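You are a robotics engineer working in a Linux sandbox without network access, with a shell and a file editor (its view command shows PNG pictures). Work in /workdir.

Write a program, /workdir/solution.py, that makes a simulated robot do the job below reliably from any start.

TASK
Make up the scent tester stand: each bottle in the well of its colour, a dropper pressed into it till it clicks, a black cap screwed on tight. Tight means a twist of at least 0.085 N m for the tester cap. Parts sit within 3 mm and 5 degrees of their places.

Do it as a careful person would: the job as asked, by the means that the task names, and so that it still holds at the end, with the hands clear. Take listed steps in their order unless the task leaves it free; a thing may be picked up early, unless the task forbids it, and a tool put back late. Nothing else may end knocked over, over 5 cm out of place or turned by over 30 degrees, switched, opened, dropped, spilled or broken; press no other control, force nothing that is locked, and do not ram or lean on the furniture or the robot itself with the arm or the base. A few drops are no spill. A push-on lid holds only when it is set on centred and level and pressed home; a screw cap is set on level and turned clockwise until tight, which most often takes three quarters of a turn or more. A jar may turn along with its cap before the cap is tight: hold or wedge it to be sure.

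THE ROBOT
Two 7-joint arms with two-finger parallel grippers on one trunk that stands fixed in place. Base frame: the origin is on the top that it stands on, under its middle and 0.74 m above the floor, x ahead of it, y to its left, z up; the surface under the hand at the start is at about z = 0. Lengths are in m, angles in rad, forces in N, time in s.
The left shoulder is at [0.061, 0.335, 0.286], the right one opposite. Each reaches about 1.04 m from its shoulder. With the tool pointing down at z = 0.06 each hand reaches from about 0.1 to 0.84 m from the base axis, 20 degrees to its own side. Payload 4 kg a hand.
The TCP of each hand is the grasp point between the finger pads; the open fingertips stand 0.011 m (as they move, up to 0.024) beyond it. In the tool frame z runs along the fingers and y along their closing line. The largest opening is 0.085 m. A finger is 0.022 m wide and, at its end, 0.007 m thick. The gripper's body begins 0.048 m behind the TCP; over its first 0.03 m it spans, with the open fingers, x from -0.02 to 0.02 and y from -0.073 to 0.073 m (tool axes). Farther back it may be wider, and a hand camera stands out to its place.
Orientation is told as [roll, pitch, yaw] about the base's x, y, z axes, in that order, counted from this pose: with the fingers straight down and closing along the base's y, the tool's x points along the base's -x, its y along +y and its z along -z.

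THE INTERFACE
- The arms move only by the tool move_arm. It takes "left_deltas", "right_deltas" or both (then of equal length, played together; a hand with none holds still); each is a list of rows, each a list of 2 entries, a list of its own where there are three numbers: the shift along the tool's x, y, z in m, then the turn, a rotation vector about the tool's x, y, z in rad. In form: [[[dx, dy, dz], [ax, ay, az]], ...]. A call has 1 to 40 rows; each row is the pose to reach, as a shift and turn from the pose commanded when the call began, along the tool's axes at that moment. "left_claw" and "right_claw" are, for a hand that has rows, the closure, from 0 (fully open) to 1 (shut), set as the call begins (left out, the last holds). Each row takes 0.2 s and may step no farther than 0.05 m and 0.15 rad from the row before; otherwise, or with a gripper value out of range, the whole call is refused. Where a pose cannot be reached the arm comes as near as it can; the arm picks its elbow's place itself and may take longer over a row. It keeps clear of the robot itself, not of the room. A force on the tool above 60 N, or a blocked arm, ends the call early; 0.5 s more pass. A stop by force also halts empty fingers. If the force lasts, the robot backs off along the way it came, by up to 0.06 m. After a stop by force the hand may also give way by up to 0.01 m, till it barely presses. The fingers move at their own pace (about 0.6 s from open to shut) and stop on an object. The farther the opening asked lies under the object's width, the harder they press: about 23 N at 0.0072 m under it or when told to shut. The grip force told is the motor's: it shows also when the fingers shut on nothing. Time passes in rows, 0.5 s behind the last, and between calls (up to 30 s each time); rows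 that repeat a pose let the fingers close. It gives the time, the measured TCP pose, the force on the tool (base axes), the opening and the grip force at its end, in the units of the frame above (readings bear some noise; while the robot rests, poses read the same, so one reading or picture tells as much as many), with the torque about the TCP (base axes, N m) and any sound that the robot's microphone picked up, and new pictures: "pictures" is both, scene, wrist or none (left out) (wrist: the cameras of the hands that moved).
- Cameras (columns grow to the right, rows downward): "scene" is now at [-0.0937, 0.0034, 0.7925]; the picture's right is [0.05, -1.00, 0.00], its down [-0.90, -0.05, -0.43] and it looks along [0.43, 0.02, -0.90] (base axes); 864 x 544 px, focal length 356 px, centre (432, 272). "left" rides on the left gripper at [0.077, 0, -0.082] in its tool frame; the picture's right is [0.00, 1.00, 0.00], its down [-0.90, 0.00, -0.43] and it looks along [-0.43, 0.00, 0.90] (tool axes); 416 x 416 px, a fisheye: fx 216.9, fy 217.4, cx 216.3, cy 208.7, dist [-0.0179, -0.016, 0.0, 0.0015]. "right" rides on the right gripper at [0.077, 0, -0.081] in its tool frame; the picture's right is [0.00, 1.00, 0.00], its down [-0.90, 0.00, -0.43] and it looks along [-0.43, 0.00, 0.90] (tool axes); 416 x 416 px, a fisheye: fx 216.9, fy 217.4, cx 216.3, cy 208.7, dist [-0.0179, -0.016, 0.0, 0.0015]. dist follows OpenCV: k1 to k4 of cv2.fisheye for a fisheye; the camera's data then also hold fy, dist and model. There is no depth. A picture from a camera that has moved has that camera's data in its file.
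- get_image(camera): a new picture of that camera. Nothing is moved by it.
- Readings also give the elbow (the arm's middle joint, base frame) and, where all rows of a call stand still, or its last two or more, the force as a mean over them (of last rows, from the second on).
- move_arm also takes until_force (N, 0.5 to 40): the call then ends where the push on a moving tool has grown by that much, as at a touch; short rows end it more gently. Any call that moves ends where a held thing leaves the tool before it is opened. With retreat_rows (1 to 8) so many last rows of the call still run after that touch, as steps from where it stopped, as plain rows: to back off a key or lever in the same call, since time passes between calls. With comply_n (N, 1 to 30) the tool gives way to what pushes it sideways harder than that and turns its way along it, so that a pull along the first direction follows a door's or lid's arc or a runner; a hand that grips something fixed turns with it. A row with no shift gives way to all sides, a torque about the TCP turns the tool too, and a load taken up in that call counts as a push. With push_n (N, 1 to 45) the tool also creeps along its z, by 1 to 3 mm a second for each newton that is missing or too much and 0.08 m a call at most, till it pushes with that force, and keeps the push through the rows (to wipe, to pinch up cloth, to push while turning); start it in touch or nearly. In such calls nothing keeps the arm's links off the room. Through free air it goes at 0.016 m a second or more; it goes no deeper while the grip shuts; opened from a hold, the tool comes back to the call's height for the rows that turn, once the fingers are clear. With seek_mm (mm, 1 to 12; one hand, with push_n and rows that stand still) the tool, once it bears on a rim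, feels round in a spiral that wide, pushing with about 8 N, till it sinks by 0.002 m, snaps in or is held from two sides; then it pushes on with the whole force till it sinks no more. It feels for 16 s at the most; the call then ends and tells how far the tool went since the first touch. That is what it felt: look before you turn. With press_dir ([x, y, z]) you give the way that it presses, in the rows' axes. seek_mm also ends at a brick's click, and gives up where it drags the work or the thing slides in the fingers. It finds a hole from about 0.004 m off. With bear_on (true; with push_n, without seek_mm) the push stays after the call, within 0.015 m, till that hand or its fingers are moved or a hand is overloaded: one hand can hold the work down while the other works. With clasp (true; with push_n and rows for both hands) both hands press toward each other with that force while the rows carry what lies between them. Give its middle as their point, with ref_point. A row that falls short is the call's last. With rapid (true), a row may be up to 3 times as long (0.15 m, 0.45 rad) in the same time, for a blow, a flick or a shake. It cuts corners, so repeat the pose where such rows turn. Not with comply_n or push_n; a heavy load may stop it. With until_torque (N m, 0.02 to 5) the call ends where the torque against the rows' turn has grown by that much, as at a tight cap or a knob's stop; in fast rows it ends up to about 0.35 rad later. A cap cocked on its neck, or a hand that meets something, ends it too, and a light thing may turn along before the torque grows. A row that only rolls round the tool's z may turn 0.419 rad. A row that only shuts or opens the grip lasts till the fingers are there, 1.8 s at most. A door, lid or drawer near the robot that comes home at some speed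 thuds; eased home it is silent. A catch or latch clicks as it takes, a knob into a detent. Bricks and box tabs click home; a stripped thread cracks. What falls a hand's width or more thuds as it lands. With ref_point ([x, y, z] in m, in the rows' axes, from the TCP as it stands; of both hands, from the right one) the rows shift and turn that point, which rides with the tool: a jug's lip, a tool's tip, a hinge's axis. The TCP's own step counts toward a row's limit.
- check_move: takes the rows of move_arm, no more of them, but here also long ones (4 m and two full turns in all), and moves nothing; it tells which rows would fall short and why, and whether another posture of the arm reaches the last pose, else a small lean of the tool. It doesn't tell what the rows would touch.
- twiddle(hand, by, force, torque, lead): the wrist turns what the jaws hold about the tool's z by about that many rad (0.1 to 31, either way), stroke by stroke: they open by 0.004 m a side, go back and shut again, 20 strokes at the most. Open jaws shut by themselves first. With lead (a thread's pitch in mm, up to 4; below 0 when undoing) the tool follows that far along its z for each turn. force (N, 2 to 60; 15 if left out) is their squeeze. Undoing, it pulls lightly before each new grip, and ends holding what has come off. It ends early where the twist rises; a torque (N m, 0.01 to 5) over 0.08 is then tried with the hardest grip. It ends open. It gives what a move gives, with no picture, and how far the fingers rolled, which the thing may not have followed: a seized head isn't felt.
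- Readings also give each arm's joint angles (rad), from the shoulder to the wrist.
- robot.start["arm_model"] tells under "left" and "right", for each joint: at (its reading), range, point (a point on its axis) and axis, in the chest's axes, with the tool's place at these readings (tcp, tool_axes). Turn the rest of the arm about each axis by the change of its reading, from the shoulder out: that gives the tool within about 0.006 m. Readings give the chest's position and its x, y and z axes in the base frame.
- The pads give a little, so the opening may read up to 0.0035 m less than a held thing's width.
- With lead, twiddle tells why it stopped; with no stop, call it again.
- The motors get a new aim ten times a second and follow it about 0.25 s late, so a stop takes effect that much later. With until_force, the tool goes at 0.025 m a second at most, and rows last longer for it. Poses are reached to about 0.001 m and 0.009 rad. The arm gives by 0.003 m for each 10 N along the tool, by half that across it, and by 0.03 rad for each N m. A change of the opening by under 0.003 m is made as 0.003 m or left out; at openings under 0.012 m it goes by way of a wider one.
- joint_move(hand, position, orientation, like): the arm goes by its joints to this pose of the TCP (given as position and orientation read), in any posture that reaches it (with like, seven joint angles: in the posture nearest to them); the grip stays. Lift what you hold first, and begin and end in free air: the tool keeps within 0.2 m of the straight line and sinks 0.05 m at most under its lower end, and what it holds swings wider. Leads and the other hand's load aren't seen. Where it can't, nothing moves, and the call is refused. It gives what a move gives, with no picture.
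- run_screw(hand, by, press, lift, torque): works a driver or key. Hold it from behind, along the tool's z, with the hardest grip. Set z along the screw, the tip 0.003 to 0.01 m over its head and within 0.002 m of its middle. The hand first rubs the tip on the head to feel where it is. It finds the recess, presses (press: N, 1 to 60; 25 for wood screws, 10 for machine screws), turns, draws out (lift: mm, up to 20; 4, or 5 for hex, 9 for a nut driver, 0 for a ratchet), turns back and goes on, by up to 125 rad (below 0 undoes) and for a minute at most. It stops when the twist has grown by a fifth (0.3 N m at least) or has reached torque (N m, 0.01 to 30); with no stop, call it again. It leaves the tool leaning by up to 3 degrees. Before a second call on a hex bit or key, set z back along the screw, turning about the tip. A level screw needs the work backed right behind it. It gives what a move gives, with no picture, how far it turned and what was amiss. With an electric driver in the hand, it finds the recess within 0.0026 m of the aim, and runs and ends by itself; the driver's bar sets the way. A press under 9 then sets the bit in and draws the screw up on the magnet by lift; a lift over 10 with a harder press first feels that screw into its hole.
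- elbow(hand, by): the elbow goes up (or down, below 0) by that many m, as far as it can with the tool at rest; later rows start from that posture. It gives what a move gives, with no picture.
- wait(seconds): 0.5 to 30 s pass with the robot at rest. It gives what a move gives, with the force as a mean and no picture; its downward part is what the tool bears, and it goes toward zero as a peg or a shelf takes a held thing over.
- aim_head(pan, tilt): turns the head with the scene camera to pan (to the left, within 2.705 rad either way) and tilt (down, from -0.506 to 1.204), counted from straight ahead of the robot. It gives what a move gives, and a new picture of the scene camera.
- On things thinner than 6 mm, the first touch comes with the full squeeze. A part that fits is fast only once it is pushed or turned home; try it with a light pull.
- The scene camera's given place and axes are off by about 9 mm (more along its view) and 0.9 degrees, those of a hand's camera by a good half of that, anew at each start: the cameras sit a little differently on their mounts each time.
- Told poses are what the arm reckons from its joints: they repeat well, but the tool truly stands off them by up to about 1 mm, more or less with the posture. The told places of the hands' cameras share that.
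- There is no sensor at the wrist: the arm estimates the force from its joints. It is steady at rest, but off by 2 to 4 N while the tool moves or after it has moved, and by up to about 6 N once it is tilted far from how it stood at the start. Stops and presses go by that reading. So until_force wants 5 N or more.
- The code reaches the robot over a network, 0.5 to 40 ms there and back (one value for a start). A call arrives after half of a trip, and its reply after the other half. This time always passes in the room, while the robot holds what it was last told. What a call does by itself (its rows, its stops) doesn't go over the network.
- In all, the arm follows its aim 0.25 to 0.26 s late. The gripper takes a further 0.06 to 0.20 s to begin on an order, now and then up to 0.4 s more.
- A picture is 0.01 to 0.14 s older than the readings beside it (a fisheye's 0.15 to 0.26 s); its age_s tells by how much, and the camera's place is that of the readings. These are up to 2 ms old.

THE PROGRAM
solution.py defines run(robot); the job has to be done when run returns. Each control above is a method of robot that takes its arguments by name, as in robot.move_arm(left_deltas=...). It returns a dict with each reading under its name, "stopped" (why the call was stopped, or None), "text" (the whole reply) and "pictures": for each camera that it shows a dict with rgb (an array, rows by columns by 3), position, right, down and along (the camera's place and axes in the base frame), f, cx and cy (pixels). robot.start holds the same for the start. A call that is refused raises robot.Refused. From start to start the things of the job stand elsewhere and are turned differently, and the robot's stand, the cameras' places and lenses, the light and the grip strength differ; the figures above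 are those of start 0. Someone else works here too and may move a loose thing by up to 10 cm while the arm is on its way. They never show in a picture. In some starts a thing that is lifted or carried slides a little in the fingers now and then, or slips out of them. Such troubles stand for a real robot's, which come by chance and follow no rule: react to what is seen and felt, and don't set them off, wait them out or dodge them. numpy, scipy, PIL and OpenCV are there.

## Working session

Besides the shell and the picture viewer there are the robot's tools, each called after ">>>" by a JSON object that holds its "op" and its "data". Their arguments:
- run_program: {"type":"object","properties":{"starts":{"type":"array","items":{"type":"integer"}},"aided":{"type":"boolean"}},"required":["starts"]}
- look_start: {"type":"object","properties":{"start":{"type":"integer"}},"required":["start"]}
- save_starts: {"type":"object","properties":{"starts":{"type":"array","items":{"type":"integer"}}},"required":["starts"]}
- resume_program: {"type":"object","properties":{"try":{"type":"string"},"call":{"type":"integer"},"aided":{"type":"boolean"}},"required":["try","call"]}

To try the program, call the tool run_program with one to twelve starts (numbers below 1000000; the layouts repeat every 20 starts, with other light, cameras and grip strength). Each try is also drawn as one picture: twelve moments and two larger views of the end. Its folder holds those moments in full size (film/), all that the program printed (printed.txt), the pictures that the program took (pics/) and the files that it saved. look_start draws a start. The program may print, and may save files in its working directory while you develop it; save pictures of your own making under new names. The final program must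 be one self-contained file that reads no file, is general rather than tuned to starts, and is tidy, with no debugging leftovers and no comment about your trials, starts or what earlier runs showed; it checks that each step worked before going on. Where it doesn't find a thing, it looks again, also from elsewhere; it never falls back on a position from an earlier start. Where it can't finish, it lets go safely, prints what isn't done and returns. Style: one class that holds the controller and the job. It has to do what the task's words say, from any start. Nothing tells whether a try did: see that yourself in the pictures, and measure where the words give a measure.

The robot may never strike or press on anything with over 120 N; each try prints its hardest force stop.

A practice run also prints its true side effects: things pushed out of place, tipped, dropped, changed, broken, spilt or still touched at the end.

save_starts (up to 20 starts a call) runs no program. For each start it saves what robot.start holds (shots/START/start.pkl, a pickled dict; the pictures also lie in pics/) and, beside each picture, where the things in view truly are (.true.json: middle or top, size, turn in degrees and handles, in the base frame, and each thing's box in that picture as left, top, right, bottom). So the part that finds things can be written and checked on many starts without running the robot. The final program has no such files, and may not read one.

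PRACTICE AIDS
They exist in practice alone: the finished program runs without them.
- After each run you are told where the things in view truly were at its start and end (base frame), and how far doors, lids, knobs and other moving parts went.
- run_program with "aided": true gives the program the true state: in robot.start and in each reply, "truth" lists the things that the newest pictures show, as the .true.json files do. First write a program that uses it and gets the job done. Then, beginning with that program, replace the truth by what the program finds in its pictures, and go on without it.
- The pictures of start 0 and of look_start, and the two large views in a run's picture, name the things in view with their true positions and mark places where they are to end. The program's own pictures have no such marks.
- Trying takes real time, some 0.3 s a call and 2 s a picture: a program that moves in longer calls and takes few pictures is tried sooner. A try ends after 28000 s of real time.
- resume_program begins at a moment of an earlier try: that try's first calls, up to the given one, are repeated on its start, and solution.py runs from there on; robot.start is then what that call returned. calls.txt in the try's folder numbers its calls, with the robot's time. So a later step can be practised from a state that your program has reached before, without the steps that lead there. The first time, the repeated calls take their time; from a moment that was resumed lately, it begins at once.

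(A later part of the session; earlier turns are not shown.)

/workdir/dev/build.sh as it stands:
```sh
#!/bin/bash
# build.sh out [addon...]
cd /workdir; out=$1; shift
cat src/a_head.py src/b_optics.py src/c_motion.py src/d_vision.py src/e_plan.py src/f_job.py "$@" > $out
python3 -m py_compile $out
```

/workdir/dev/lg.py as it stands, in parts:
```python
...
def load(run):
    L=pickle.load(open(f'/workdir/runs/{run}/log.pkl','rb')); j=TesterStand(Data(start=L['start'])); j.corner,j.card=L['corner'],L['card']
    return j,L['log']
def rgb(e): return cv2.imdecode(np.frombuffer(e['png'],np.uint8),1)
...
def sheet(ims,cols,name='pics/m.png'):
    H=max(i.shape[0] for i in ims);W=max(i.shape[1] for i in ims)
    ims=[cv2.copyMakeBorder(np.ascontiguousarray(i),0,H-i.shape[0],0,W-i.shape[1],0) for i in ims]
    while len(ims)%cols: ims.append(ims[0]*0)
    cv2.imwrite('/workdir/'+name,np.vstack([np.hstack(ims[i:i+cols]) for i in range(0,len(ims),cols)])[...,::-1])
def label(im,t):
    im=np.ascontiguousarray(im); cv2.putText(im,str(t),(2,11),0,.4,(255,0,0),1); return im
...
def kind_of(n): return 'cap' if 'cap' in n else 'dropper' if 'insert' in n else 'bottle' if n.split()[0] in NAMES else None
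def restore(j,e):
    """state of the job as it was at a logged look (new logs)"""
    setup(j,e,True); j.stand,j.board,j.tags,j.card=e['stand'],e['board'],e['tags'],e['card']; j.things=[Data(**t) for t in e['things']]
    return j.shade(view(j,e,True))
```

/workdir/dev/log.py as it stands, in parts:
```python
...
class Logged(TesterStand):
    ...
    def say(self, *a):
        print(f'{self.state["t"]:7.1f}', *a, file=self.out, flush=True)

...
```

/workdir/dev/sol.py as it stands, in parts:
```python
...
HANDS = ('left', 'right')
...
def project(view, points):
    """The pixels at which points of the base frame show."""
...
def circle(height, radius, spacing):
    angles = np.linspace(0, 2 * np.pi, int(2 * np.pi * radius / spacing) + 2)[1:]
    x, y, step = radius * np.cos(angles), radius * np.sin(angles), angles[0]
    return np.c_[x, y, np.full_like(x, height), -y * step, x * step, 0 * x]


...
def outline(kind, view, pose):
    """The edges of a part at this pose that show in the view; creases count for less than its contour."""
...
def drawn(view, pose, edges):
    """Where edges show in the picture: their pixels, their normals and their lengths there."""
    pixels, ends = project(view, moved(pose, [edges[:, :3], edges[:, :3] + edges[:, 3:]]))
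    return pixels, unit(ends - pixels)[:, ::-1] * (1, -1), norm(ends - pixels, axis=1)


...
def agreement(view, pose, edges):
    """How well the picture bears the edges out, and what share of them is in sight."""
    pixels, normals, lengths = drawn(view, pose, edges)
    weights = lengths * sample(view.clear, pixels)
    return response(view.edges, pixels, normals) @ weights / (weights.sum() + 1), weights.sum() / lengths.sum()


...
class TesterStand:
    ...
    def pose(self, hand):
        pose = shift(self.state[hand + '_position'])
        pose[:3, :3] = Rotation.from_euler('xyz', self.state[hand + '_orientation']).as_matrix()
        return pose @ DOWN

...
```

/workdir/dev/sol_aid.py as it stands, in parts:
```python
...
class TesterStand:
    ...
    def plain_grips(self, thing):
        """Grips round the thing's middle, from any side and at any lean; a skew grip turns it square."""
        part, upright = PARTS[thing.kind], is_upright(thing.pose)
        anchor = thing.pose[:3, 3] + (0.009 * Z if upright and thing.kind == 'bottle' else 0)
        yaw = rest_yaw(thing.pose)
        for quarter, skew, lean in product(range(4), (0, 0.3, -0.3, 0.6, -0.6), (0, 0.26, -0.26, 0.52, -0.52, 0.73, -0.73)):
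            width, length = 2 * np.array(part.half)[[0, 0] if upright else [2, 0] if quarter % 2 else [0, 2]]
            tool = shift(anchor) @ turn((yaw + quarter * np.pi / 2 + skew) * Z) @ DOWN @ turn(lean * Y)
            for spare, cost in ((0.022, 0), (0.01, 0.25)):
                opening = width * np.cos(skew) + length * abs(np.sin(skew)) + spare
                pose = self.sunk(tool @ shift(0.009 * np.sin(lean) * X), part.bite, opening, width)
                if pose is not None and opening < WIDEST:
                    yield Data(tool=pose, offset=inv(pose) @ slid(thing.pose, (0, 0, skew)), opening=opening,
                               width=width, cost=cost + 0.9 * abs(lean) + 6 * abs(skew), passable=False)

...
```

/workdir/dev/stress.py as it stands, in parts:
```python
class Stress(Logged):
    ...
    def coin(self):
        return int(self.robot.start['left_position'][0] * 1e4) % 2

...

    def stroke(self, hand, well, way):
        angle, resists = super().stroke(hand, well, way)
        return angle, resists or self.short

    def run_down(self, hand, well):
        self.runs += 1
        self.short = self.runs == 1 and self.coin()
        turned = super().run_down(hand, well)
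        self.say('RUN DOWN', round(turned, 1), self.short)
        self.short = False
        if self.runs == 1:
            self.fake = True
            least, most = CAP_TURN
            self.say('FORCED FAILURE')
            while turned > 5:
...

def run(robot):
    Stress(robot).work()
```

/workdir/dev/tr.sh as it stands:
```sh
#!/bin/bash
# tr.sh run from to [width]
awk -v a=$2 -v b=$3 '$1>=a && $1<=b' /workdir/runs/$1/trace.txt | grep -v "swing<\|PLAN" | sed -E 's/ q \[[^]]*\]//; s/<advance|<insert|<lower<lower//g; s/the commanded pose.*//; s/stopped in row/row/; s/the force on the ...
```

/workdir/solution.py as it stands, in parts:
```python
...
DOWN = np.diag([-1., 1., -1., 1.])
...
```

```bash
cd /workdir/dev; grep "PICK\|SEATED\|NOPLAN\|let_go<set_down" /tmp/trace3.txt | sed -n 11,30p | cut -c1-150;  grep "PLAN dropper" /tmp/trace3.txt | sed -n 1,40p | awk 'NR%3==0' | cut -c1-150
```

```text
  215.0 PICK dropper dropper insert well None err [0.0, 0.0, 0.0] clues [0.0, 0.0, 0.0] yaw -162 -162.0
  247.8 PICK dropper dropper insert well None err [0.0, 0.0, 0.0] clues [0.0, 0.0, 0.0] yaw -135 -134.99998558932572
  289.9 SEATED dropper 1
  301.0 PICK dropper dropper insert well None err [0.0, 0.0, 0.0] clues [0.0, 0.0, 0.0] yaw -74 -74.0
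  327.5 PICK dropper dropper insert well None err [0.0, 0.0, 0.0] clues [0.0, 0.0, 0.0] yaw -90 -89.99999893615274
  349.0 PICK dropper dropper insert well None err [0.0, 0.0, 0.0] clues [0.0, 0.0, 0.0] yaw -90 -89.99999753171137
  370.5 PICK dropper dropper insert well None err [0.0, 0.0, 0.0] clues [0.0, 0.0, 0.0] yaw -90 -89.99999753171156
  392.0 PICK dropper dropper insert well None err [0.0, 0.0, 0.0] clues [0.0, 0.0, 0.0] yaw -90 -89.99999753171114
  413.5 PICK dropper dropper insert well None err [0.0, 0.0, 0.0] clues [0.0, 0.0, 0.0] yaw -90 -89.99999753171129
  435.0 PICK dropper dropper insert well None err [0.0, 0.0, 0.0] clues [0.0, 0.0, 0.0] yaw -90 -89.99999753171166
  456.5 PICK dropper dropper insert well None err [0.0, 0.0, 0.0] clues [0.0, 0.0, 0.0] yaw -90 -89.99999753171129
  478.0 PICK dropper dropper insert well None err [0.0, 0.0, 0.0] clues [0.0, 0.0, 0.0] yaw -90 -89.99999753171166
  499.5 PICK dropper dropper insert well None err [0.0, 0.0, 0.0] clues [0.0, 0.0, 0.0] yaw -90 -89.99999753171129
  521.0 PICK dropper dropper insert well None err [0.0, 0.0, 0.0] clues [0.0, 0.0, 0.0] yaw -90 -89.99999753171166
  542.5 PICK dropper dropper insert well None err [0.0, 0.0, 0.0] clues [0.0, 0.0, 0.0] yaw -90 -89.99999753171129
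  564.0 PICK dropper dropper insert well None err [0.0, 0.0, 0.0] clues [0.0, 0.0, 0.0] yaw -90 -89.99999753171166
  585.5 PICK dropper dropper insert well None err [0.0, 0.0, 0.0] clues [0.0, 0.0, 0.0] yaw -90 -89.99999753171129
  607.0 PICK dropper dropper insert well None err [0.0, 0.0, 0.0] clues [0.0, 0.0, 0.0] yaw -90 -89.99999753171166
  628.5 PICK dropper dropper insert well None err [0.0, 0.0, 0.0] clues [0.0, 0.0, 0.0] yaw -90 -89.99999753171129
  650.0 PICK dropper dropper insert well None err [0.0, 0.0, 0.0] clues [0.0, 0.0, 0.0] yaw -90 -89.99999753171166
  214.3 PLAN dropper [0.337, -0.39, 0.01] right well None cost 5.54 lean 15 open 0.039 pass False off [0.0023, 0.0, 0.0187]
  247.1 PLAN dropper [0.41, -0.06, 0.008] left well 1 cost 0.69 lean 12 open 0.028 pass True off [0.0175, 0.0, 0.0187]
  300.3 PLAN dropper [0.505, 0.1, 0.01] left well None cost 5.30 lean 0 open 0.046 pass False off [0.0, -0.0, 0.0184]
  326.8 PLAN dropper [0.44, -0.03, 0.01] left well None cost 5.30 lean 0 open 0.046 pass False off [0.0, 0.0, 0.0184]
  348.3 PLAN dropper [0.44, -0.03, 0.01] left well None cost 5.30 lean 0 open 0.046 pass False off [0.0, 0.0, 0.0184]
  369.8 PLAN dropper [0.44, -0.03, 0.01] left well None cost 5.30 lean 0 open 0.046 pass False off [0.0, 0.0, 0.0184]
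  391.3 PLAN dropper [0.44, -0.03, 0.01] left well None cost 5.30 lean 0 open 0.046 pass False off [0.0, 0.0, 0.0184]
  412.8 PLAN dropper [0.44, -0.03, 0.01] left well None cost 5.30 lean 0 open 0.046 pass False off [0.0, 0.0, 0.0184]
  434.3 PLAN dropper [0.44, -0.03, 0.01] left well None cost 5.30 lean 0 open 0.046 pass False off [0.0, -0.0, 0.0184]
  455.8 PLAN dropper [0.44, -0.03, 0.01] left well None cost 5.30 lean 0 open 0.046 pass False off [0.0, 0.0, 0.0184]
  477.3 PLAN dropper [0.44, -0.03, 0.01] left well None cost 5.30 lean 0 open 0.046 pass False off [0.0, -0.0, 0.0184]
  498.8 PLAN dropper [0.44, -0.03, 0.01] left well None cost 5.30 lean 0 open 0.046 pass False off [0.0, 0.0, 0.0184]
  520.3 PLAN dropper [0.44, -0.03, 0.01] left well None cost 5.30 lean 0 open 0.046 pass False off [0.0, -0.0, 0.0184]
```

```bash
cd /workdir; python3 - <<'EOF'
def sub(path, old, new):
    s=open(path).read(); assert s.count(old)==1,(path,old,s.count(old)); open(path,'w').write(s.replace(old,new))
e='src/e_plan.py'
sub(e,"width=width, cost=cost + 0.9 * abs(lean) + 6 * abs(skew), passable=False)","width=width, cost=cost + 0.9 * abs(lean) + 6 * abs(skew) + (width > length), passable=False)")
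EOF
dev/build.sh dev/sol_aid.py dev/log.py dev/aid.py; cd dev; export OMP_NUM_THREADS=1; (REST=2 python3 fake.py 7 & REST=1 python3 fake.py 3; wait); grep "SETBACK" /tmp/trace3.txt /tmp/trace7.txt | head; grep -c "PICK dropper" /tmp/trace3.txt /tmp/trace7.txt
```

```text
END t 1286.1 level [3, 3, 3, 3, 3] pics 164
start 3 cpu 43 relays 0 parks 26
END t 1433.7 level [3, 3, 3, 3, 3] pics 187
start 7 cpu 58 relays 0 parks 25
/tmp/trace3.txt:10
/tmp/trace7.txt:15
```

```bash
cd /workdir; python3 - <<'EOF'
s=open('dev/stress.py').read()
i=s.index("    def stroke("); k=s.index("def run(robot)")
s=s[:i]+'''    def stroke(self, hand, well, way):
        angle, resists = super().stroke(hand, well, way)
        return (angle / 2, True) if self.short else (angle, resists)

    def run_down(self, hand, well):
        self.runs += 1
        self.short = self.runs == 1 and self.coin()
        turned = super().run_down(hand, well)
        self.say('RUN DOWN', round(turned, 1), self.short)
        short, self.short = self.short, False
        return 16.01 if self.runs == 1 and not short else turned


'''+s[k:]
open('dev/stress.py','w').write(s)
EOF
dev/build.sh solution.py dev/log.py dev/stress.py
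```

```text
(no output)
```

>>> {"op": "run_program", "data": {"starts": [102,103,104,105,106,107,108,109], "aided": true}}

```text
start 102: the program ran to its end; ended at 1626 s after 882 calls; force stops 0; side effects: none; picture: runs/015_start102/film.png
truly, at the start (base frame, m): tester stand middle [0.26, 0.077, 0.015], turned 55.0 degrees; jasmine tester middle [0.485, 0.1, 0.037], turned -108.0 degrees; orange tester middle [0.447, 0.162, 0.037], turned -118.0 degrees; apple tester middle [0.149, 0.266, 0.037], turned 38.0 degrees; peony tester middle [0.396, 0.485, 0.037], turned 118.0 degrees; sandalwood tester middle [0.451, 0.298, 0.037], turned -117.0 degrees; dropper insert middle [0.566, -0.244, 0.007], turned 45.0 degrees; tester cap middle [0.478, -0.062, 0.013], turned 57.0 degrees; dropper insert middle [0.24, -0.331, 0.007], turned -54.0 degrees; tester cap middle [0.414, -0.041, 0.013], turned 75.0 degrees; dropper insert middle [0.528, 0.028, 0.007], turned -68.0 degrees; tester cap middle [0.583, -0.325, 0.013], turned -78.0 degrees; dropper insert middle [0.509, -0.235, 0.007], turned 2.0 degrees; tester cap middle [0.334, -0.24, 0.013], turned 87.0 degrees; dropper insert middle [0.201, -0.385, 0.007], turned 154.0 degrees; tester cap middle [0.446, -0.277, 0.013], turned -141.0 degrees
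truly, at the end (base frame, m): tester stand middle [0.26, 0.077, 0.015], turned 55.0 degrees; jasmine tester middle [0.191, -0.011, 0.049], turned -123.0 degrees; orange tester middle [0.223, 0.034, 0.049], turned -34.0 degrees; apple tester middle [0.255, 0.08, 0.049], turned 144.0 degrees; peony tester middle [0.288, 0.126, 0.049], turned -36.0 degrees; sandalwood tester middle [0.32, 0.171, 0.049], turned 144.0 degrees; tester cap middle [0.288, 0.126, 0.09], turned 23.0 degrees; tester cap middle [0.32, 0.171, 0.09], turned 25.0 degrees; dropper insert middle [0.255, 0.08, 0.091], turned 159.0 degrees; tester cap middle [0.191, -0.011, 0.09], turned -30.0 degrees; tester cap middle [0.255, 0.08, 0.09], turned 96.0 degrees; tester cap middle [0.223, 0.034, 0.09], turned 163.0 degrees
Setback at 215 s: the bottle slipped out of the left hand
Setback at 411 s: the dropper slipped out of the right hand
Setback at 596 s: the dropper slipped out of the left hand
Setback at 1190 s: the cap slipped out of the left hand
END t 1626.3 level [3, 3, 3, 3, 3] pics 153

start 103: the program ran to its end; ended at 1527 s after 864 calls; force stops 0; side effects: none; picture: runs/015_start103/film.png
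truly, at the start (base frame, m): tester stand middle [0.282, 0.054, 0.015], turned 36.0 degrees; jasmine tester middle [0.493, 0.372, 0.037], turned 132.0 degrees; orange tester middle [0.313, 0.276, 0.037], turned 162.0 degrees; apple tester middle [0.492, 0.254, 0.037], turned 21.0 degrees; peony tester middle [0.243, 0.291, 0.037], turned -151.0 degrees; sandalwood tester middle [0.22, 0.496, 0.037], turned -107.0 degrees; dropper insert middle [0.315, -0.093, 0.007], turned 100.0 degrees; tester cap middle [0.506, -0.004, 0.013], turned -10.0 degrees; dropper insert middle [0.483, 0.184, 0.007], turned 20.0 degrees; tester cap middle [0.549, -0.249, 0.013], turned -176.0 degrees; dropper insert middle [0.285, -0.333, 0.007], turned 8.0 degrees; tester cap middle [0.213, -0.206, 0.013], turned 32.0 degrees; dropper insert middle [0.505, 0.1, 0.007], turned -74.0 degrees; tester cap middle [0.372, -0.248, 0.013], turned 70.0 degrees; dropper insert middle [0.337, -0.39, 0.007], turned -162.0 degrees; tester cap middle [0.415, -0.348, 0.013], turned 168.0 degrees
truly, at the end (base frame, m): tester stand middle [0.282, 0.054, 0.015], turned 36.0 degrees; jasmine tester middle [0.189, -0.007, 0.049], turned 37.0 degrees; orange tester middle [0.234, 0.026, 0.049], turned 125.0 degrees; apple tester middle [0.279, 0.058, 0.049], turned -142.0 degrees; peony tester middle [0.325, 0.091, 0.049], turned -142.0 degrees; sandalwood tester middle [0.37, 0.124, 0.049], turned -144.0 degrees; dropper insert middle [0.234, 0.026, 0.091], turned 139.0 degrees; tester cap middle [0.279, 0.058, 0.09], turned -6.0 degrees; tester cap middle [0.325, 0.091, 0.09], turned 98.0 degrees; tester cap middle [0.189, -0.007, 0.09], turned 38.0 degrees; tester cap middle [0.234, 0.026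, 0.09], turned 140.0 degrees; tester cap middle [0.37, 0.124, 0.09], turned 96.0 degrees
Setback at 209 s: the bottle slipped out of the right hand
Setback at 423 s: the dropper slipped out of the left hand
Setback at 602 s: the dropper slipped out of the right hand
Setback at 1075 s: the cap slipped out of the left hand
END t 1527.0 level [3, 3, 3, 3, 3] pics 154

start 104: the program ran to its end; ended at 1589 s after 852 calls; force stops 0; side effects: none; picture: runs/015_start104/film.png
truly, at the start (base frame, m): tester stand middle [0.439, 0.222, 0.015], turned -90.0 degrees; jasmine tester middle [0.318, 0.244, 0.037], turned -116.0 degrees; orange tester middle [0.521, 0.451, 0.037], turned -18.0 degrees; apple tester middle [0.199, 0.131, 0.037], turned -75.0 degrees; peony tester middle [0.401, 0.491, 0.037], turned 146.0 degrees; sandalwood tester middle [0.304, 0.353, 0.037], turned 17.0 degrees; dropper insert middle [0.277, -0.08, 0.007], turned -108.0 degrees; tester cap middle [0.464, -0.058, 0.013], turned 17.0 degrees; dropper insert middle [0.314, -0.315, 0.007], turned -107.0 degrees; tester cap middle [0.377, -0.324, 0.013], turned -95.0 degrees; dropper insert middle [0.335, 0.078, 0.007], turned 27.0 degrees; tester cap middle [0.149, -0.299, 0.013], turned 7.0 degrees; dropper insert middle [0.253, 0.065, 0.007], turned 138.0 degrees; tester cap middle [0.398, 0.013, 0.013], turned 92.0 degrees; dropper insert middle [0.279, -0.24, 0.007], turned -86.0 degrees; tester cap middle [0.204, -0.362, 0.013], turned 107.0 degrees
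truly, at the end (base frame, m): tester stand middle [0.438, 0.222, 0.015], turned -90.0 degrees; jasmine tester middle [0.444, 0.334, 0.049], turned -179.0 degrees; orange tester middle [0.444, 0.278, 0.049], turned -90.0 degrees; apple tester middle [0.444, 0.222, 0.049], turned -2.0 degrees; peony tester middle [0.443, 0.166, 0.049], turned 1.0 degrees; sandalwood tester middle [0.443, 0.11, 0.049], turned 0.0 degrees; tester cap middle [0.443, 0.11, 0.09], turned 75.0 degrees; tester cap middle [0.444, 0.278, 0.09], turned -29.0 degrees; tester cap middle [0.443, 0.166, 0.09], turned 33.0 degrees; tester cap middle [0.444, 0.334, 0.09], turned -151.0 degrees; tester cap middle [0.444, 0.222, 0.09], turned 29.0 degrees
Setback at 194 s: the bottle slipped out of the left hand
Setback at 400 s: the dropper slipped out of the right hand
Setback at 586 s: the dropper slipped out of the left hand
Setback at 1169 s: the cap slipped out of the right hand
END t 1588.5 level [3, 3, 3, 3, 3] pics 145

start 105: the program ran to its end; ended at 1586 s after 900 calls; force stops 0; side effects: none; picture: runs/015_start105/film.png
truly, at the start (base frame, m): tester stand middle [0.303, 0.14, 0.015], turned -13.0 degrees; jasmine tester middle [0.148, 0.644, 0.037], turned -29.0 degrees; orange tester middle [0.234, 0.448, 0.037], turned 107.0 degrees; apple tester middle [0.238, 0.247, 0.037], turned -156.0 degrees; peony tester middle [0.348, 0.442, 0.037], turned -71.0 degrees; sandalwood tester middle [0.465, 0.521, 0.037], turned -134.0 degrees; dropper insert middle [0.087, -0.031, 0.007], turned -148.0 degrees; tester cap middle [0.251, -0.226, 0.013], turned -97.0 degrees; dropper insert middle [0.419, -0.002, 0.007], turned -38.0 degrees; tester cap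 middle [0.481, -0.014, 0.013], turned 125.0 degrees; dropper insert middle [0.338, -0.246, 0.007], turned -23.0 degrees; tester cap middle [0.298, 0.001, 0.013], turned -161.0 degrees; dropper insert middle [0.216, -0.125, 0.007], turned -131.0 degrees; tester cap middle [0.189, 0.001, 0.013], turned -62.0 degrees; dropper insert middle [0.262, -0.046, 0.007], turned 25.0 degrees; tester cap middle [0.525, -0.264, 0.013], turned -70.0 degrees
truly, at the end (base frame, m): tester stand middle [0.303, 0.14, 0.015], turned -13.0 degrees; jasmine tester middle [0.195, 0.17, 0.049], turned 167.0 degrees; orange tester middle [0.25, 0.157, 0.049], turned 78.0 degrees; apple tester middle [0.305, 0.145, 0.049], turned -103.0 degrees; peony tester middle [0.359, 0.132, 0.049], turned 168.0 degrees; sandalwood tester middle [0.414, 0.119, 0.049], turned 77.0 degrees; tester cap middle [0.414, 0.119, 0.09], turned 17.0 degrees; tester cap middle [0.359, 0.132, 0.09], turned 10.0 degrees; tester cap middle [0.195, 0.17, 0.09], turned 48.0 degrees; tester cap middle [0.25, 0.157, 0.09], turned -80.0 degrees; tester cap middle [0.305, 0.145, 0.09], turned 109.0 degrees
Setback at 202 s: the bottle slipped out of the left hand
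Setback at 420 s: the dropper slipped out of the left hand
Setback at 601 s: the dropper slipped out of the left hand
Setback at 1134 s: the cap slipped out of the right hand
END t 1585.7 level [3, 3, 3, 3, 3] pics 161

start 106: the program ran to its end; ended at 2534 s after 1526 calls; force stops 0; side effects: none; picture: runs/015_start106/film.png
truly, at the start (base frame, m): tester stand middle [0.408, -0.038, 0.015], turned -85.0 degrees; jasmine tester middle [0.475, 0.195, 0.037], turned 144.0 degrees; orange tester middle [0.297, -0.024, 0.037], turned -73.0 degrees; apple tester middle [0.134, 0.195, 0.037], turned 73.0 degrees; peony tester middle [0.304, 0.324, 0.037], turned 128.0 degrees; sandalwood tester middle [0.349, 0.157, 0.037], turned 44.0 degrees; dropper insert middle [0.38, -0.366, 0.007], turned 105.0 degrees; tester cap middle [0.267, -0.548, 0.013], turned -138.0 degrees; dropper insert middle [0.325, -0.356, 0.007], turned -126.0 degrees; tester cap middle [0.191, -0.038, 0.013], turned 161.0 degrees; dropper insert middle [0.229, 0.032, 0.007], turned -180.0 degrees; tester cap middle [0.208, -0.222, 0.013], turned 8.0 degrees; dropper insert middle [0.316, -0.169, 0.007], turned 124.0 degrees; tester cap middle [0.172, -0.374, 0.013], turned 177.0 degrees; dropper insert middle [0.501, 0.064, 0.007], turned 55.0 degrees; tester cap middle [0.254, -0.391, 0.013], turned -176.0 degrees
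truly, at the end (base frame, m): tester stand middle [0.407, -0.038, 0.015], turned -86.0 degrees; jasmine tester middle [0.403, 0.074, 0.049], turned 95.0 degrees; orange tester middle [0.408, 0.018, 0.049], turned -175.0 degrees; apple tester middle [0.413, -0.038, 0.049], turned 5.0 degrees; peony tester middle [0.417, -0.094, 0.049], turned 4.0 degrees; sandalwood tester middle [0.421, -0.15, 0.049], turned 4.0 degrees; tester cap middle [0.218, -0.586, 0.018], turned 37.0 degrees; tester cap middle [0.408, 0.018, 0.09], turned 5.0 degrees; tester cap middle [0.413, -0.038, 0.09], turned 5.0 degrees; tester cap middle [0.403, 0.074, 0.09], turned 18.0 degrees; dropper insert middle [0.421, -0.15, 0.091], turned -156.0 degrees; tester cap middle [0.417, -0.094, 0.09], turned 16.0 degrees
Setback at 201 s: the bottle slipped out of the right hand
Setback at 419 s: the dropper slipped out of the left hand
Setback at 601 s: the dropper does not go into its place
Setback at 663 s: the dropper slipped out of the left hand
Setback at 1142 s: the cap slipped out of the right hand
Setback at 1540 s: no cap was found
Setback at 1610 s: no cap was found
Setback at 1679 s: no cap was found
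Setback at 1749 s: no cap was found
Setback at 1830 s: no cap was found
Setback at 1914 s: no cap was found
Setback at 1995 s: no cap was found
Setback at 2074 s: no cap was found
Setback at 2154 s: no cap was found
Setback at 2235 s: no cap was found
Setback at 2312 s: no cap was found
Setback at 2377 s: no cap was found
Setback at 2453 s: no cap was found
END t 2533.8 level [3, 3, 3, 3, 2] pics 354

start 107: the program ran to its end; ended at 1812 s after 1154 calls; force stops 0; side effects: none; picture: runs/015_start107/film.png
truly, at the start (base frame, m): tester stand middle [0.172, 0.15, 0.015], turned -93.0 degrees; jasmine tester middle [0.324, 0.323, 0.037], turned 90.0 degrees; orange tester middle [0.451, 0.371, 0.037], turned 97.0 degrees; apple tester middle [0.276, 0.089, 0.037], turned 118.0 degrees; peony tester middle [0.385, 0.494, 0.037], turned -166.0 degrees; sandalwood tester middle [0.382, 0.575, 0.037], turned 78.0 degrees; dropper insert middle [0.407, 0.101, 0.007], turned -171.0 degrees; tester cap middle [0.372, -0.22, 0.013], turned 97.0 degrees; dropper insert middle [0.342, 0.193, 0.007], turned 116.0 degrees; tester cap middle [0.193, -0.145, 0.013], turned -12.0 degrees; dropper insert middle [0.382, 0.27, 0.007], turned 63.0 degrees; tester cap middle [0.349, 0.005, 0.013], turned 40.0 degrees; dropper insert middle [0.426, 0.001, 0.007], turned -32.0 degrees; tester cap middle [0.23, -0.215, 0.013], turned -43.0 degrees; dropper insert middle [0.265, -0.115, 0.007], turned -131.0 degrees; tester cap middle [0.347, 0.069, 0.013], turned 100.0 degrees
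truly, at the end (base frame, m): tester stand middle [0.172, 0.151, 0.015], turned -93.0 degrees; jasmine tester middle [0.183, 0.262, 0.049], turned 86.0 degrees; orange tester middle [0.443, -0.245, 0.037], turned -89.0 degrees; apple tester middle [0.177, 0.15, 0.049], turned 177.0 degrees; peony tester middle [0.175, 0.094, 0.049], turned 87.0 degrees; sandalwood tester middle [0.172, 0.038, 0.049], turned -93.0 degrees; tester cap middle [0.372, -0.22, 0.013], turned 97.0 degrees; dropper insert middle [0.175, 0.094, 0.091], turned -77.0 degrees; tester cap middle [0.238, -0.153, 0.013], turned -100.0 degrees; dropper insert middle [0.177, 0.15, 0.091], turned -46.0 degrees; tester cap middle [0.172, 0.038, 0.09], turned 29.0 degrees; tester cap middle [0.23, -0.215, 0.013], turned -43.0 degrees; tester cap middle [0.183, 0.262, 0.09], turned -57.0 degrees; dropper board middle [0.33, -0.065, 0.007], turned 0.0 degrees; leaflet middle [0.579, 0.106, 0.133], turned -87.0 degrees
Setback at 213 s: the bottle slipped out of the left hand
Setback at 447 s: the dropper does not go into its place
Setback at 504 s: the dropper does not go into its place
Setback at 562 s: the dropper does not go into its place
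Setback at 606 s: the dropper slipped out of the left hand
Setback at 784 s: the dropper slipped out of the left hand
Setback at 854 s: the dropper does not go into its place
Setback at 864 s: the dropper does not go into its place
Setback at 874 s: the dropper does not go into its place
Setback at 963 s: the dropper does not go into its place
Setback at 974 s: the dropper does not go into its place
Setback at 984 s: the dropper does not go into its place
Setback at 1079 s: the dropper does not go into its place
Setback at 1095 s: the dropper does not go into its place
Setback at 1112 s: the dropper does not go into its place
Setback at 1281 s: the dropper cannot be seen from the right hand
Setback at 1367 s: no dropper was found
Setback at 1458 s: no dropper was found
END t 1811.6 level [3, 1, 2, 2, 3] pics 204

start 108: the program ran to its end; ended at 2071 s after 1247 calls; force stops 5, the hardest at 60 N; side effects: none; picture: runs/015_start108/film.png
truly, at the start (base frame, m): tester stand middle [0.298, 0.003, 0.015], turned 179.0 degrees; jasmine tester middle [0.191, 0.461, 0.037], turned -33.0 degrees; orange tester middle [0.223, 0.287, 0.037], turned -115.0 degrees; apple tester middle [0.357, 0.37, 0.037], turned 103.0 degrees; peony tester middle [0.398, 0.239, 0.037], turned 8.0 degrees; sandalwood tester middle [0.476, 0.301, 0.037], turned -25.0 degrees; dropper insert middle [0.071, -0.163, 0.008], turned -139.0 degrees; tester cap middle [0.362, -0.181, 0.013], turned -71.0 degrees; dropper insert middle [0.5, -0.255, 0.007], turned -156.0 degrees; tester cap middle [0.427, -0.224, 0.013], turned 16.0 degrees; dropper insert middle [0.274, 0.108, 0.007], turned 2.0 degrees; tester cap middle [0.446, 0.103, 0.013], turned 87.0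 degrees; dropper insert middle [0.196, -0.173, 0.007], turned -110.0 degrees; tester cap middle [0.183, -0.122, 0.013], turned -170.0 degrees; dropper insert middle [0.271, -0.301, 0.007], turned -140.0 degrees; tester cap middle [0.261, -0.386, 0.013], turned 163.0 degrees
truly, at the end (base frame, m): tester stand middle [0.298, 0.002, 0.015], turned 178.0 degrees; jasmine tester middle [0.409, -0.006, 0.049], turned -92.0 degrees; orange tester middle [0.353, -0.005, 0.049], turned -1.0 degrees; apple tester middle [0.297, -0.002, 0.049], turned -1.0 degrees; peony tester middle [0.242, -0.001, 0.049], turned -92.0 degrees; sandalwood tester middle [0.186, 0.0, 0.049], turned -91.0 degrees; dropper insert middle [0.353, -0.005, 0.091], turned 136.0 degrees; tester cap middle [0.297, -0.002, 0.09], turned -157.0 degrees; tester cap middle [0.409, -0.006, 0.09], turned -2.0 degrees; dropper insert middle [0.182, 0.003, 0.092], turned -140.0 degrees; tester cap middle [0.242, -0.001, 0.09], turned 14.0 degrees; tester cap middle [0.353, -0.005, 0.09], turned 31.0 degrees; tester cap middle [0.261, -0.386, 0.013], turned 163.0 degrees
Setback at 211 s: the bottle slipped out of the right hand
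Setback at 387 s: the dropper slipped out of the left hand
Setback at 411 s: the dropper slipped out of the right hand
Setback at 482 s: the dropper slipped out of the left hand
Setback at 484 s: the left arm was stopped on its way: stopped (left hand): the held thing left the tool; the commanded pose is now the measured one
Setback at 574 s: the dropper slipped out of the left hand
Setback at 652 s: the dropper slipped out of the left hand
Setback at 895 s: the dropper slipped out of the left hand
Setback at 1012 s: it found no way there; nothing moved
Setback at 1095 s: no dropper was found
Setback at 1162 s: no dropper was found
Setback at 1231 s: no dropper was found
Setback at 1327 s: the left hand fell short: stopped in row 4 (left hand): the force on the tool passed its limit at 60 N (the readings are from after the stop); the commanded pose is now the measured one
Setback at 1344 s: the left hand fell short: stopped in row 4 (left hand): the force on the tool passed its limit at 60 N (the readings are from after the stop); the commanded pose is now the measured one
Setback at 1352 s: the left hand fell short: stopped in row 6 (left hand): the force on the tool passed its limit at 60 N (the readings are from after the stop); the commanded pose is now the measured one
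Setback at 1402 s: the left hand fell short: None
Setback at 1438 s: the left arm was stopped on its way: stopped (left hand): the force on the tool passed its limit at 60 N (the readings are from after the stop); the commanded pose is now the measured one
Setback at 1441 s: the left arm was stopped on its way: stopped (left hand): the force on the tool passed its limit at 60 N (the readings are from after the stop); the commanded pose is now the measured one
Setback at 1798 s: the cap slipped out of the right hand
Not done: well 5 lacks its dropper, cap.
END t 2071.0 level [3, 3, 3, 3, 1] pics 254

start 109: the program ran to its end; ended at 1679 s after 945 calls; force stops 0; side effects: none; picture: runs/015_start109/film.png
truly, at the start (base frame, m): tester stand middle [0.488, 0.348, 0.015], turned -92.0 degrees; jasmine tester middle [0.203, 0.405, 0.037], turned -104.0 degrees; orange tester middle [0.274, 0.123, 0.037], turned -171.0 degrees; apple tester middle [0.299, -0.031, 0.037], turned 64.0 degrees; peony tester middle [0.454, 0.143, 0.037], turned -97.0 degrees; sandalwood tester middle [0.309, 0.475, 0.037], turned 152.0 degrees; dropper insert middle [0.395, -0.282, 0.007], turned -149.0 degrees; tester cap middle [0.526, -0.2, 0.013], turned 81.0 degrees; dropper insert middle [0.386, -0.234, 0.007], turned -70.0 degrees; tester cap middle [0.189, -0.074, 0.013], turned 68.0 degrees; dropper insert middle [0.441, -0.313, 0.007], turned 153.0 degrees; tester cap middle [0.198, -0.32, 0.013], turned -144.0 degrees; dropper insert middle [0.302, -0.345, 0.007], turned -28.0 degrees; tester cap middle [0.184, -0.016, 0.013], turned 89.0 degrees; dropper insert middle [0.263, 0.032, 0.007], turned -103.0 degrees; tester cap middle [0.422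, -0.076, 0.013], turned 56.0 degrees
truly, at the end (base frame, m): tester stand middle [0.488, 0.347, 0.015], turned -92.0 degrees; jasmine tester middle [0.497, 0.459, 0.049], turned 178.0 degrees; orange tester middle [0.495, 0.403, 0.049], turned -92.0 degrees; apple tester middle [0.493, 0.347, 0.049], turned 89.0 degrees; peony tester middle [0.491, 0.292, 0.049], turned 179.0 degrees; sandalwood tester middle [0.489, 0.235, 0.049], turned 89.0 degrees; tester cap middle [0.489, 0.235, 0.09], turned 117.0 degrees; dropper insert middle [0.497, 0.459, 0.091], turned 102.0 degrees; tester cap middle [0.495, 0.403, 0.09], turned 77.0 degrees; tester cap middle [0.497, 0.459, 0.09], turned -16.0 degrees; tester cap middle [0.491, 0.292, 0.09], turned -30.0 degrees; tester cap middle [0.493, 0.347, 0.09], turned -148.0 degrees
Setback at 186 s: the bottle slipped out of the left hand
Setback at 387 s: the dropper slipped out of the right hand
Setback at 554 s: the dropper slipped out of the right hand
Setback at 1188 s: the cap slipped out of the right hand
END t 1679.2 level [3, 3, 3, 3, 3] pics 163
```

```bash
cd /workdir; grep "SETBACK\|SEATED\|DROP\|AIM\|SPOIL\|FORCED\|PICK" runs/015_start107/trace.txt | cut -c1-150 | head -40; dev/tr.sh 015_start107 370 450 170 | grep -v "sink<lower.*row 1"
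```

```text
  125.0 PICK bottle apple tester well 2 err [0.3, -0.4, 0.0] clues [-0.32, 2.56, -2.23] yaw 27 118.0
  139.2 AIM bottle apple tester well 2 miss [-0.1, 0.5] tilt 0
  142.4 SEATED bottle 2
  162.0 PICK bottle sandalwood tester well 4 err [0.2, 0.9, 0.0] clues [-0.85, -0.03, 0.88] yaw 80 78.0
  182.8 AIM bottle sandalwood tester well 4 miss [-0.0, -1.0] tilt 0
  185.9 SEATED bottle 4
  203.9 PICK bottle peony tester well 3 err [-1.0, -0.2, 0.0] clues [1.62, -1.43, -0.18] yaw 14 -166.0
  211.4 DROP bottle [386.8, 494.0, 133.2]
  213.4 SETBACK RuntimeError('the bottle slipped out of the left hand') ['advance', 'pick', 'set_opening', 'command', 'command']
  237.2 PICK bottle jasmine tester well 0 err [0.1, 0.8, 0.0] clues [4.23, 2.64, -6.88] yaw 1 90.0
  252.6 AIM bottle jasmine tester well 0 miss [1.1, 0.6] tilt 0
  255.9 SEATED bottle 0
  279.7 PICK bottle peony tester well 3 err [-0.9, -0.1, 0.0] clues [1.27, -1.15, -0.11] yaw 14 -166.0
  295.5 AIM bottle peony tester well 3 miss [-0.1, -1.0] tilt 0
  298.7 SEATED bottle 3
  316.1 PICK bottle orange tester well 1 err [-1.3, -0.8, 0.0] clues [7.57, 0.18, -7.75] yaw 7 97.0
  331.4 AIM bottle orange tester well 1 miss [0.4, -0.4] tilt 1
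  334.7 SEATED bottle 1
  350.9 PICK dropper dropper insert well None err [0.6, -0.6, 0.2] clues [4.27, -39.09, -8.6] yaw -84 -32.0
  390.7 AIM dropper dropper insert well 1 miss [-0.7, -2.9] tilt 2
  446.7 SETBACK RuntimeError('the dropper does not go into its place') ['advance', 'insert', 'insert', 'lower', 'lower']
  454.7 AIM dropper dropper insert well 1 miss [1.5, 53.4] tilt 1
  504.3 SETBACK RuntimeError('the dropper does not go into its place') ['advance', 'insert', 'insert', 'lower', 'lower']
  511.6 SPOIL dropper [-2.0, 1.6, 0.0]
  512.3 AIM dropper dropper insert well 1 miss [-1.7, 55.8] tilt 17
  562.5 SETBACK RuntimeError('the dropper does not go into its place') ['advance', 'insert', 'insert', 'lower', 'lower']
  596.8 PICK dropper dropper insert well None err [0.5, -1.5, 0.5] clues [-14.72, -27.06, -6.73] yaw -119 -171.0
  603.7 DROP dropper [414.5, 111.7, 87.5]
  605.7 SETBACK RuntimeError('the dropper slipped out of the left hand') ['advance', 'pick', 'set_opening', 'command', 'command']
  628.0 PICK dropper dropper insert well None err [1.0, 0.7, -1.8] clues [33.57, 6.67, -7.49] yaw 12 63.0
  670.0 AIM dropper dropper insert well 2 miss [0.3, 0.3] tilt 5
  675.9 SEATED dropper 2
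  699.2 PICK dropper dropper insert well None err [0.1, -1.6, 2.1] clues [-10.75, 0.04, -2.48] yaw 177 -131.0
  739.4 AIM dropper dropper insert well 0 miss [-0.7, 0.1] tilt 3
  742.5 FORCED REGRIP
  748.2 SEATED dropper 0
  775.4 PICK dropper dropper insert well None err [0.7, 1.2, -0.5] clues [13.76, 28.57, -6.93] yaw 64 116.0
  782.1 DROP dropper [338.3, 181.5, 82.5]
  783.9 SETBACK RuntimeError('the dropper slipped out of the left hand') ['advance', 'pick', 'set_opening', 'command', 'command']
  803.8 PICK dropper dropper insert well None err [-0.4, 1.5, -0.2] clues [16.09, 22.89, -6.12] yaw 55 174.0
 370.1 LOOK 47 right hand_over
 370.1 HELD left dropper 2 change [-0.5, 0.0, 0.5] err [0.4, 1.7, -0.9] tilt 45.1 44
 371.2 glide<reach<hand_over r dt 1.1 [0.3889, -0.0314, 0.1946] w 0.028 F [1.0, -3.1, 0.5] 
 372.5 glide<feel_to<hand_over r dt 1.3 [0.3903, -0.0175, 0.1811] w 0.028 F [0.3, -3.5, -0.7] {'until_force': 10.0} 
 373.7 set_opening<hand_over r dt 1.2 [0.3902, -0.0175, 0.1823] w 0.0124 F [-1.2, -2.9, 0.2] 
 374.6 set_opening<let_go<hand_over l dt 0.9 [0.3898, 0.0247, 0.1653] w 0.0276 F [0.5, 0.6, 0.9] 
 375.7 glide<reach<hand_over l dt 1.1 [0.3904, 0.0762, 0.2155] w 0.0276 F [0.2, -0.8, 1.2] 
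 376.7 LOOK 48 right hand_over
 377.9 LOOK 49 left hand_over
 377.9 HELD right dropper 2 change [0.0, 0.0, -0.0] err [-2.2, -0.2, 0.5] tilt 45.0 45
 387.4 LOOK 50 right line_up
 387.4 HELD right dropper 1 change [0.0, -0.0, -4.7] err [-3.1, 0.4, 5.0] tilt 0.2 2
 388.8 glide<reach<go_on r dt 1.4 [0.1797, 0.2058, 0.1434] w 0.0124 F [1.4, -2.0, 1.8] 
 389.8 LOOK 51 right line_up
 389.8 HELD right dropper 1 change [0.0, 0.0, 0.3] err [-2.9, 0.3, 5.5] tilt 0.3 2
 390.7 glide<reach<go_on r dt 0.9 [0.1801, 0.206, 0.1442] w 0.0124 F [-0.3, -1.5, 1.1] 
 390.7 AIM dropper dropper insert well 1 miss [-0.7, -2.9] tilt 2
 392.8 glide<sink<lower r dt 2.1 [0.1804, 0.2076, 0.117] w 0.0124 F [1.3, -2.4, 3.3] {'until_force': 7.0} ['row 2 (right hand): force; 
 394.9 glide r dt 1.0 [0.1811, 0.2062, 0.1211] w 0.0124 F [1.0, -0.7, 0.7] 
 398.1 glide r dt 0.9 [0.1793, 0.2061, 0.1199] w 0.0124 F [1.0, -1.3, 0.5] 
 401.2 glide r dt 0.9 [0.1797, 0.204, 0.1201] w 0.0124 F [1.2, 0.9, 1.5] 
 405.1 glide r dt 1.6 [0.1814, 0.2076, 0.1209] w 0.0124 F [0.8, -3.0, -0.3] 
 408.4 glide r dt 1.0 [0.1791, 0.2058, 0.12] w 0.0124 F [2.4, 1.3, 0.5] 
 412.3 glide r dt 1.7 [0.1811, 0.2038, 0.1186] w 0.0124 F [-1.6, 0.8, 1.3] 
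 416.1 glide r dt 1.6 [0.1792, 0.2076, 0.1197] w 0.0124 F [3.8, -3.1, -1.6] 
 420.1 glide r dt 1.7 [0.1788, 0.203, 0.1188] w 0.0124 F [1.6, -0.5, -0.3] 
 423.2 glide r dt 1.0 [0.1805, 0.2054, 0.1196] w 0.0124 F [-0.6, -2.8, 1.5] 
 426.4 glide r dt 0.9 [0.1784, 0.2063, 0.1197] w 0.0124 F [3.6, 0.4, -0.4] 
 429.6 glide r dt 0.9 [0.1797, 0.2029, 0.119] w 0.0124 F [-0.1, -1.0, 1.6] 
 433.5 glide r dt 1.7 [0.1804, 0.2088, 0.1203] w 0.0124 F [1.5, -4.9, 1.5] 
 436.7 glide r dt 0.9 [0.1777, 0.204, 0.1197] w 0.0124 F [2.9, 0.1, 0.6] 
 440.6 glide r dt 1.6 [0.1813, 0.2041, 0.1192] w 0.0124 F [-1.3, 0.0, -0.8] 
 444.4 glide r dt 1.6 [0.1785, 0.2075, 0.1193] w 0.0124 F [3.1, -4.0, 0.3] 
 446.7 LOWERED dropper height 5.0
 446.7 SETBACK RuntimeError('the dropper does not go into its place') ['advance', 'insert', 'insert', 'lower', 'lower']
 448.4 glide<rise<recover r dt 1.7 [0.179, 0.209, 0.1791] w 0.0124 F [-0.4, -1.2, 0.3] 
```

```bash
cd /workdir/dev; ./build.sh dev/sol.py; cat > t_v.py <<'EOF'
from lg import *
# t_v.py run idx... : crops round the held thing with believed (red) and true (green) outline
j,L=load(sys.argv[1]); ims=[]
for i in map(int,sys.argv[2:]):
    e=L[i]; v=restore(j,e)
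    hand=next(h for h in HANDS if j.held[h] is not None); held=j.held[hand]; pose=j.pose(hand)@held.offset
    t=min([t for t in e['truth'] if kind_of(t['name'])==held.kind],key=lambda t:norm(t['centre']-pose[:3,3]),default=None)
    px=project(v,pose[:3,3]); r=50; s=4
    crop=cv2.resize(cv2.getRectSubPix(rgb(e),(2*r,2*r),tuple(px.round()-.5)),None,fx=s,fy=s,interpolation=cv2.INTER_CUBIC); o=px.round()-r
    plain=crop.copy()
    true=pose.copy()
    if t: true[:3,3]=t['centre']
    for P,c in ((pose,(255,0,0)),(true,(0,255,0))):
        for q in drawn(v,P,outline(held.kind,v,P))[0][::2]: cv2.circle(crop,tuple(np.int32((q-o+.5)*s)),1,c,-1)
    print(i,e['camera'],e['tag'],'agree',np.round(agreement(v,pose,outline(held.kind,v,pose)),2),np.round(agreement(v,true,outline(held.kind,v,true)),2),t and t['tilt'])
    ims.append(np.vstack([label(plain,i),crop]))
sheet(ims,4)
EOF
python3 t_v.py 015_start107 48 49 50 51; grep HELD ../runs/015_start107/trace.txt | head -32 | cut -c1-130
```

```text
48 right hand_over agree [0.02 0.71] [-0.01  0.7 ] 45
49 left hand_over agree [0.44 0.4 ] [0.17 0.49] 45
50 right line_up agree [0.08 0.7 ] [0.23 0.71] 2
51 right line_up agree [0.29 0.65] [0.12 0.7 ] 2
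  131.4 HELD right bottle 1 change [0.0, -0.0, -0.8] err [-0.6, -0.3, 0.9] tilt 0.1 0
  135.6 HELD right bottle 1 change [0.0, -0.0, -0.3] err [-0.3, -0.5, 1.5] tilt 0.3 0
  138.3 HELD right bottle 1 change [0.0, 0.0, -0.3] err [0.1, -0.2, 0.8] tilt 0.2 0
  168.1 HELD left bottle 1 change [0.0, 0.0, -0.1] err [0.5, -0.9, 0.2] tilt 0.1 0
  179.3 HELD left bottle 1 change [0.0, 0.0, 0.0] err [0.5, 0.1, -1.0] tilt 0.2 0
  181.8 HELD left bottle 1 change [0.0, 0.0, 0.1] err [0.8, 0.9, -1.0] tilt 0.2 0
  210.3 HELD left bottle 1 change [-0.2, 0.0, -0.7] err [0.2, 1.2, 1.0] tilt 0.2 0
  243.5 HELD right bottle 1 change [0.0, -0.0, -0.1] err [1.3, -0.0, -0.5] tilt 0.1 0
  249.2 HELD right bottle 1 change [0.0, 0.0, -0.1] err [0.0, 0.2, 0.0] tilt 0.0 0
  251.7 HELD right bottle 1 change [0.0, 0.0, -0.1] err [1.1, 0.5, -0.4] tilt 0.0 0
  286.1 HELD left bottle 1 change [-0.1, 0.0, -0.3] err [0.3, 0.1, 0.1] tilt 0.2 0
  292.1 HELD left bottle 1 change [-0.0, 0.0, -0.2] err [0.2, 0.7, -0.2] tilt 0.1 0
  294.6 HELD left bottle 1 change [-0.0, 0.0, -0.1] err [0.3, 0.4, 0.3] tilt 0.1 0
  322.0 HELD left bottle 1 change [-0.1, 0.0, -0.5] err [0.7, 0.9, 0.5] tilt 0.3 0
  328.0 HELD left bottle 1 change [-0.1, 0.0, -0.3] err [0.0, -0.3, 0.8] tilt 0.2 0
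  330.5 HELD left bottle 1 change [-0.0, 0.0, -0.2] err [0.2, 0.2, 0.1] tilt 0.2 1
  356.4 HELD left dropper 1 change [-0.1, -0.0, -0.6] err [0.0, 1.6, 0.0] tilt 102.4 102
  370.1 HELD left dropper 2 change [-0.5, 0.0, 0.5] err [0.4, 1.7, -0.9] tilt 45.1 44
  377.9 HELD right dropper 2 change [0.0, 0.0, -0.0] err [-2.2, -0.2, 0.5] tilt 45.0 45
  387.4 HELD right dropper 1 change [0.0, -0.0, -4.7] err [-3.1, 0.4, 5.0] tilt 0.2 2
  389.8 HELD right dropper 1 change [0.0, 0.0, 0.3] err [-2.9, 0.3, 5.5] tilt 0.3 2
  451.5 HELD right dropper 1 change [-0.0, 0.0, -0.0] err [-2.8, -0.1, 4.8] tilt 0.1 1
  453.8 HELD right dropper 1 change [-0.0, 0.0, -0.1] err [-3.1, 0.0, 4.9] tilt 0.1 1
  508.4 HELD right dropper 1 change [0.0, 0.0, 0.0] err [-3.8, 0.3, 3.8] tilt 0.2 17
  510.7 HELD right dropper 1 change [0.0, 0.0, -0.0] err [-3.4, -0.0, 3.2] tilt 0.3 17
  602.4 HELD left dropper 1 change [0.0, 0.0, 0.0] err [1.0, 1.5, -1.2] tilt 102.3 101
  633.4 HELD left dropper 1 change [-0.0, 0.0, 0.0] err [-0.8, 0.2, -0.0] tilt 102.5 102
  648.8 HELD left dropper 2 change [0.3, -0.0, -0.8] err [0.2, 1.8, 0.6] tilt 45.0 44
  656.8 HELD right dropper 2 change [0.5, 0.0, 0.0] err [1.2, -0.2, 0.6] tilt 45.2 43
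  666.9 HELD right dropper 1 change [-0.0, 0.0, 0.8] err [1.3, 0.4, -0.3] tilt 0.2 5
  669.0 HELD right dropper 1 change [0.0, 0.0, 0.6] err [0.8, 0.1, -0.5] tilt 0.4 5
  704.7 HELD left dropper 1 change [-0.0, 0.0, -0.2] err [1.8, 0.1, -1.0] tilt 102.4 101
```

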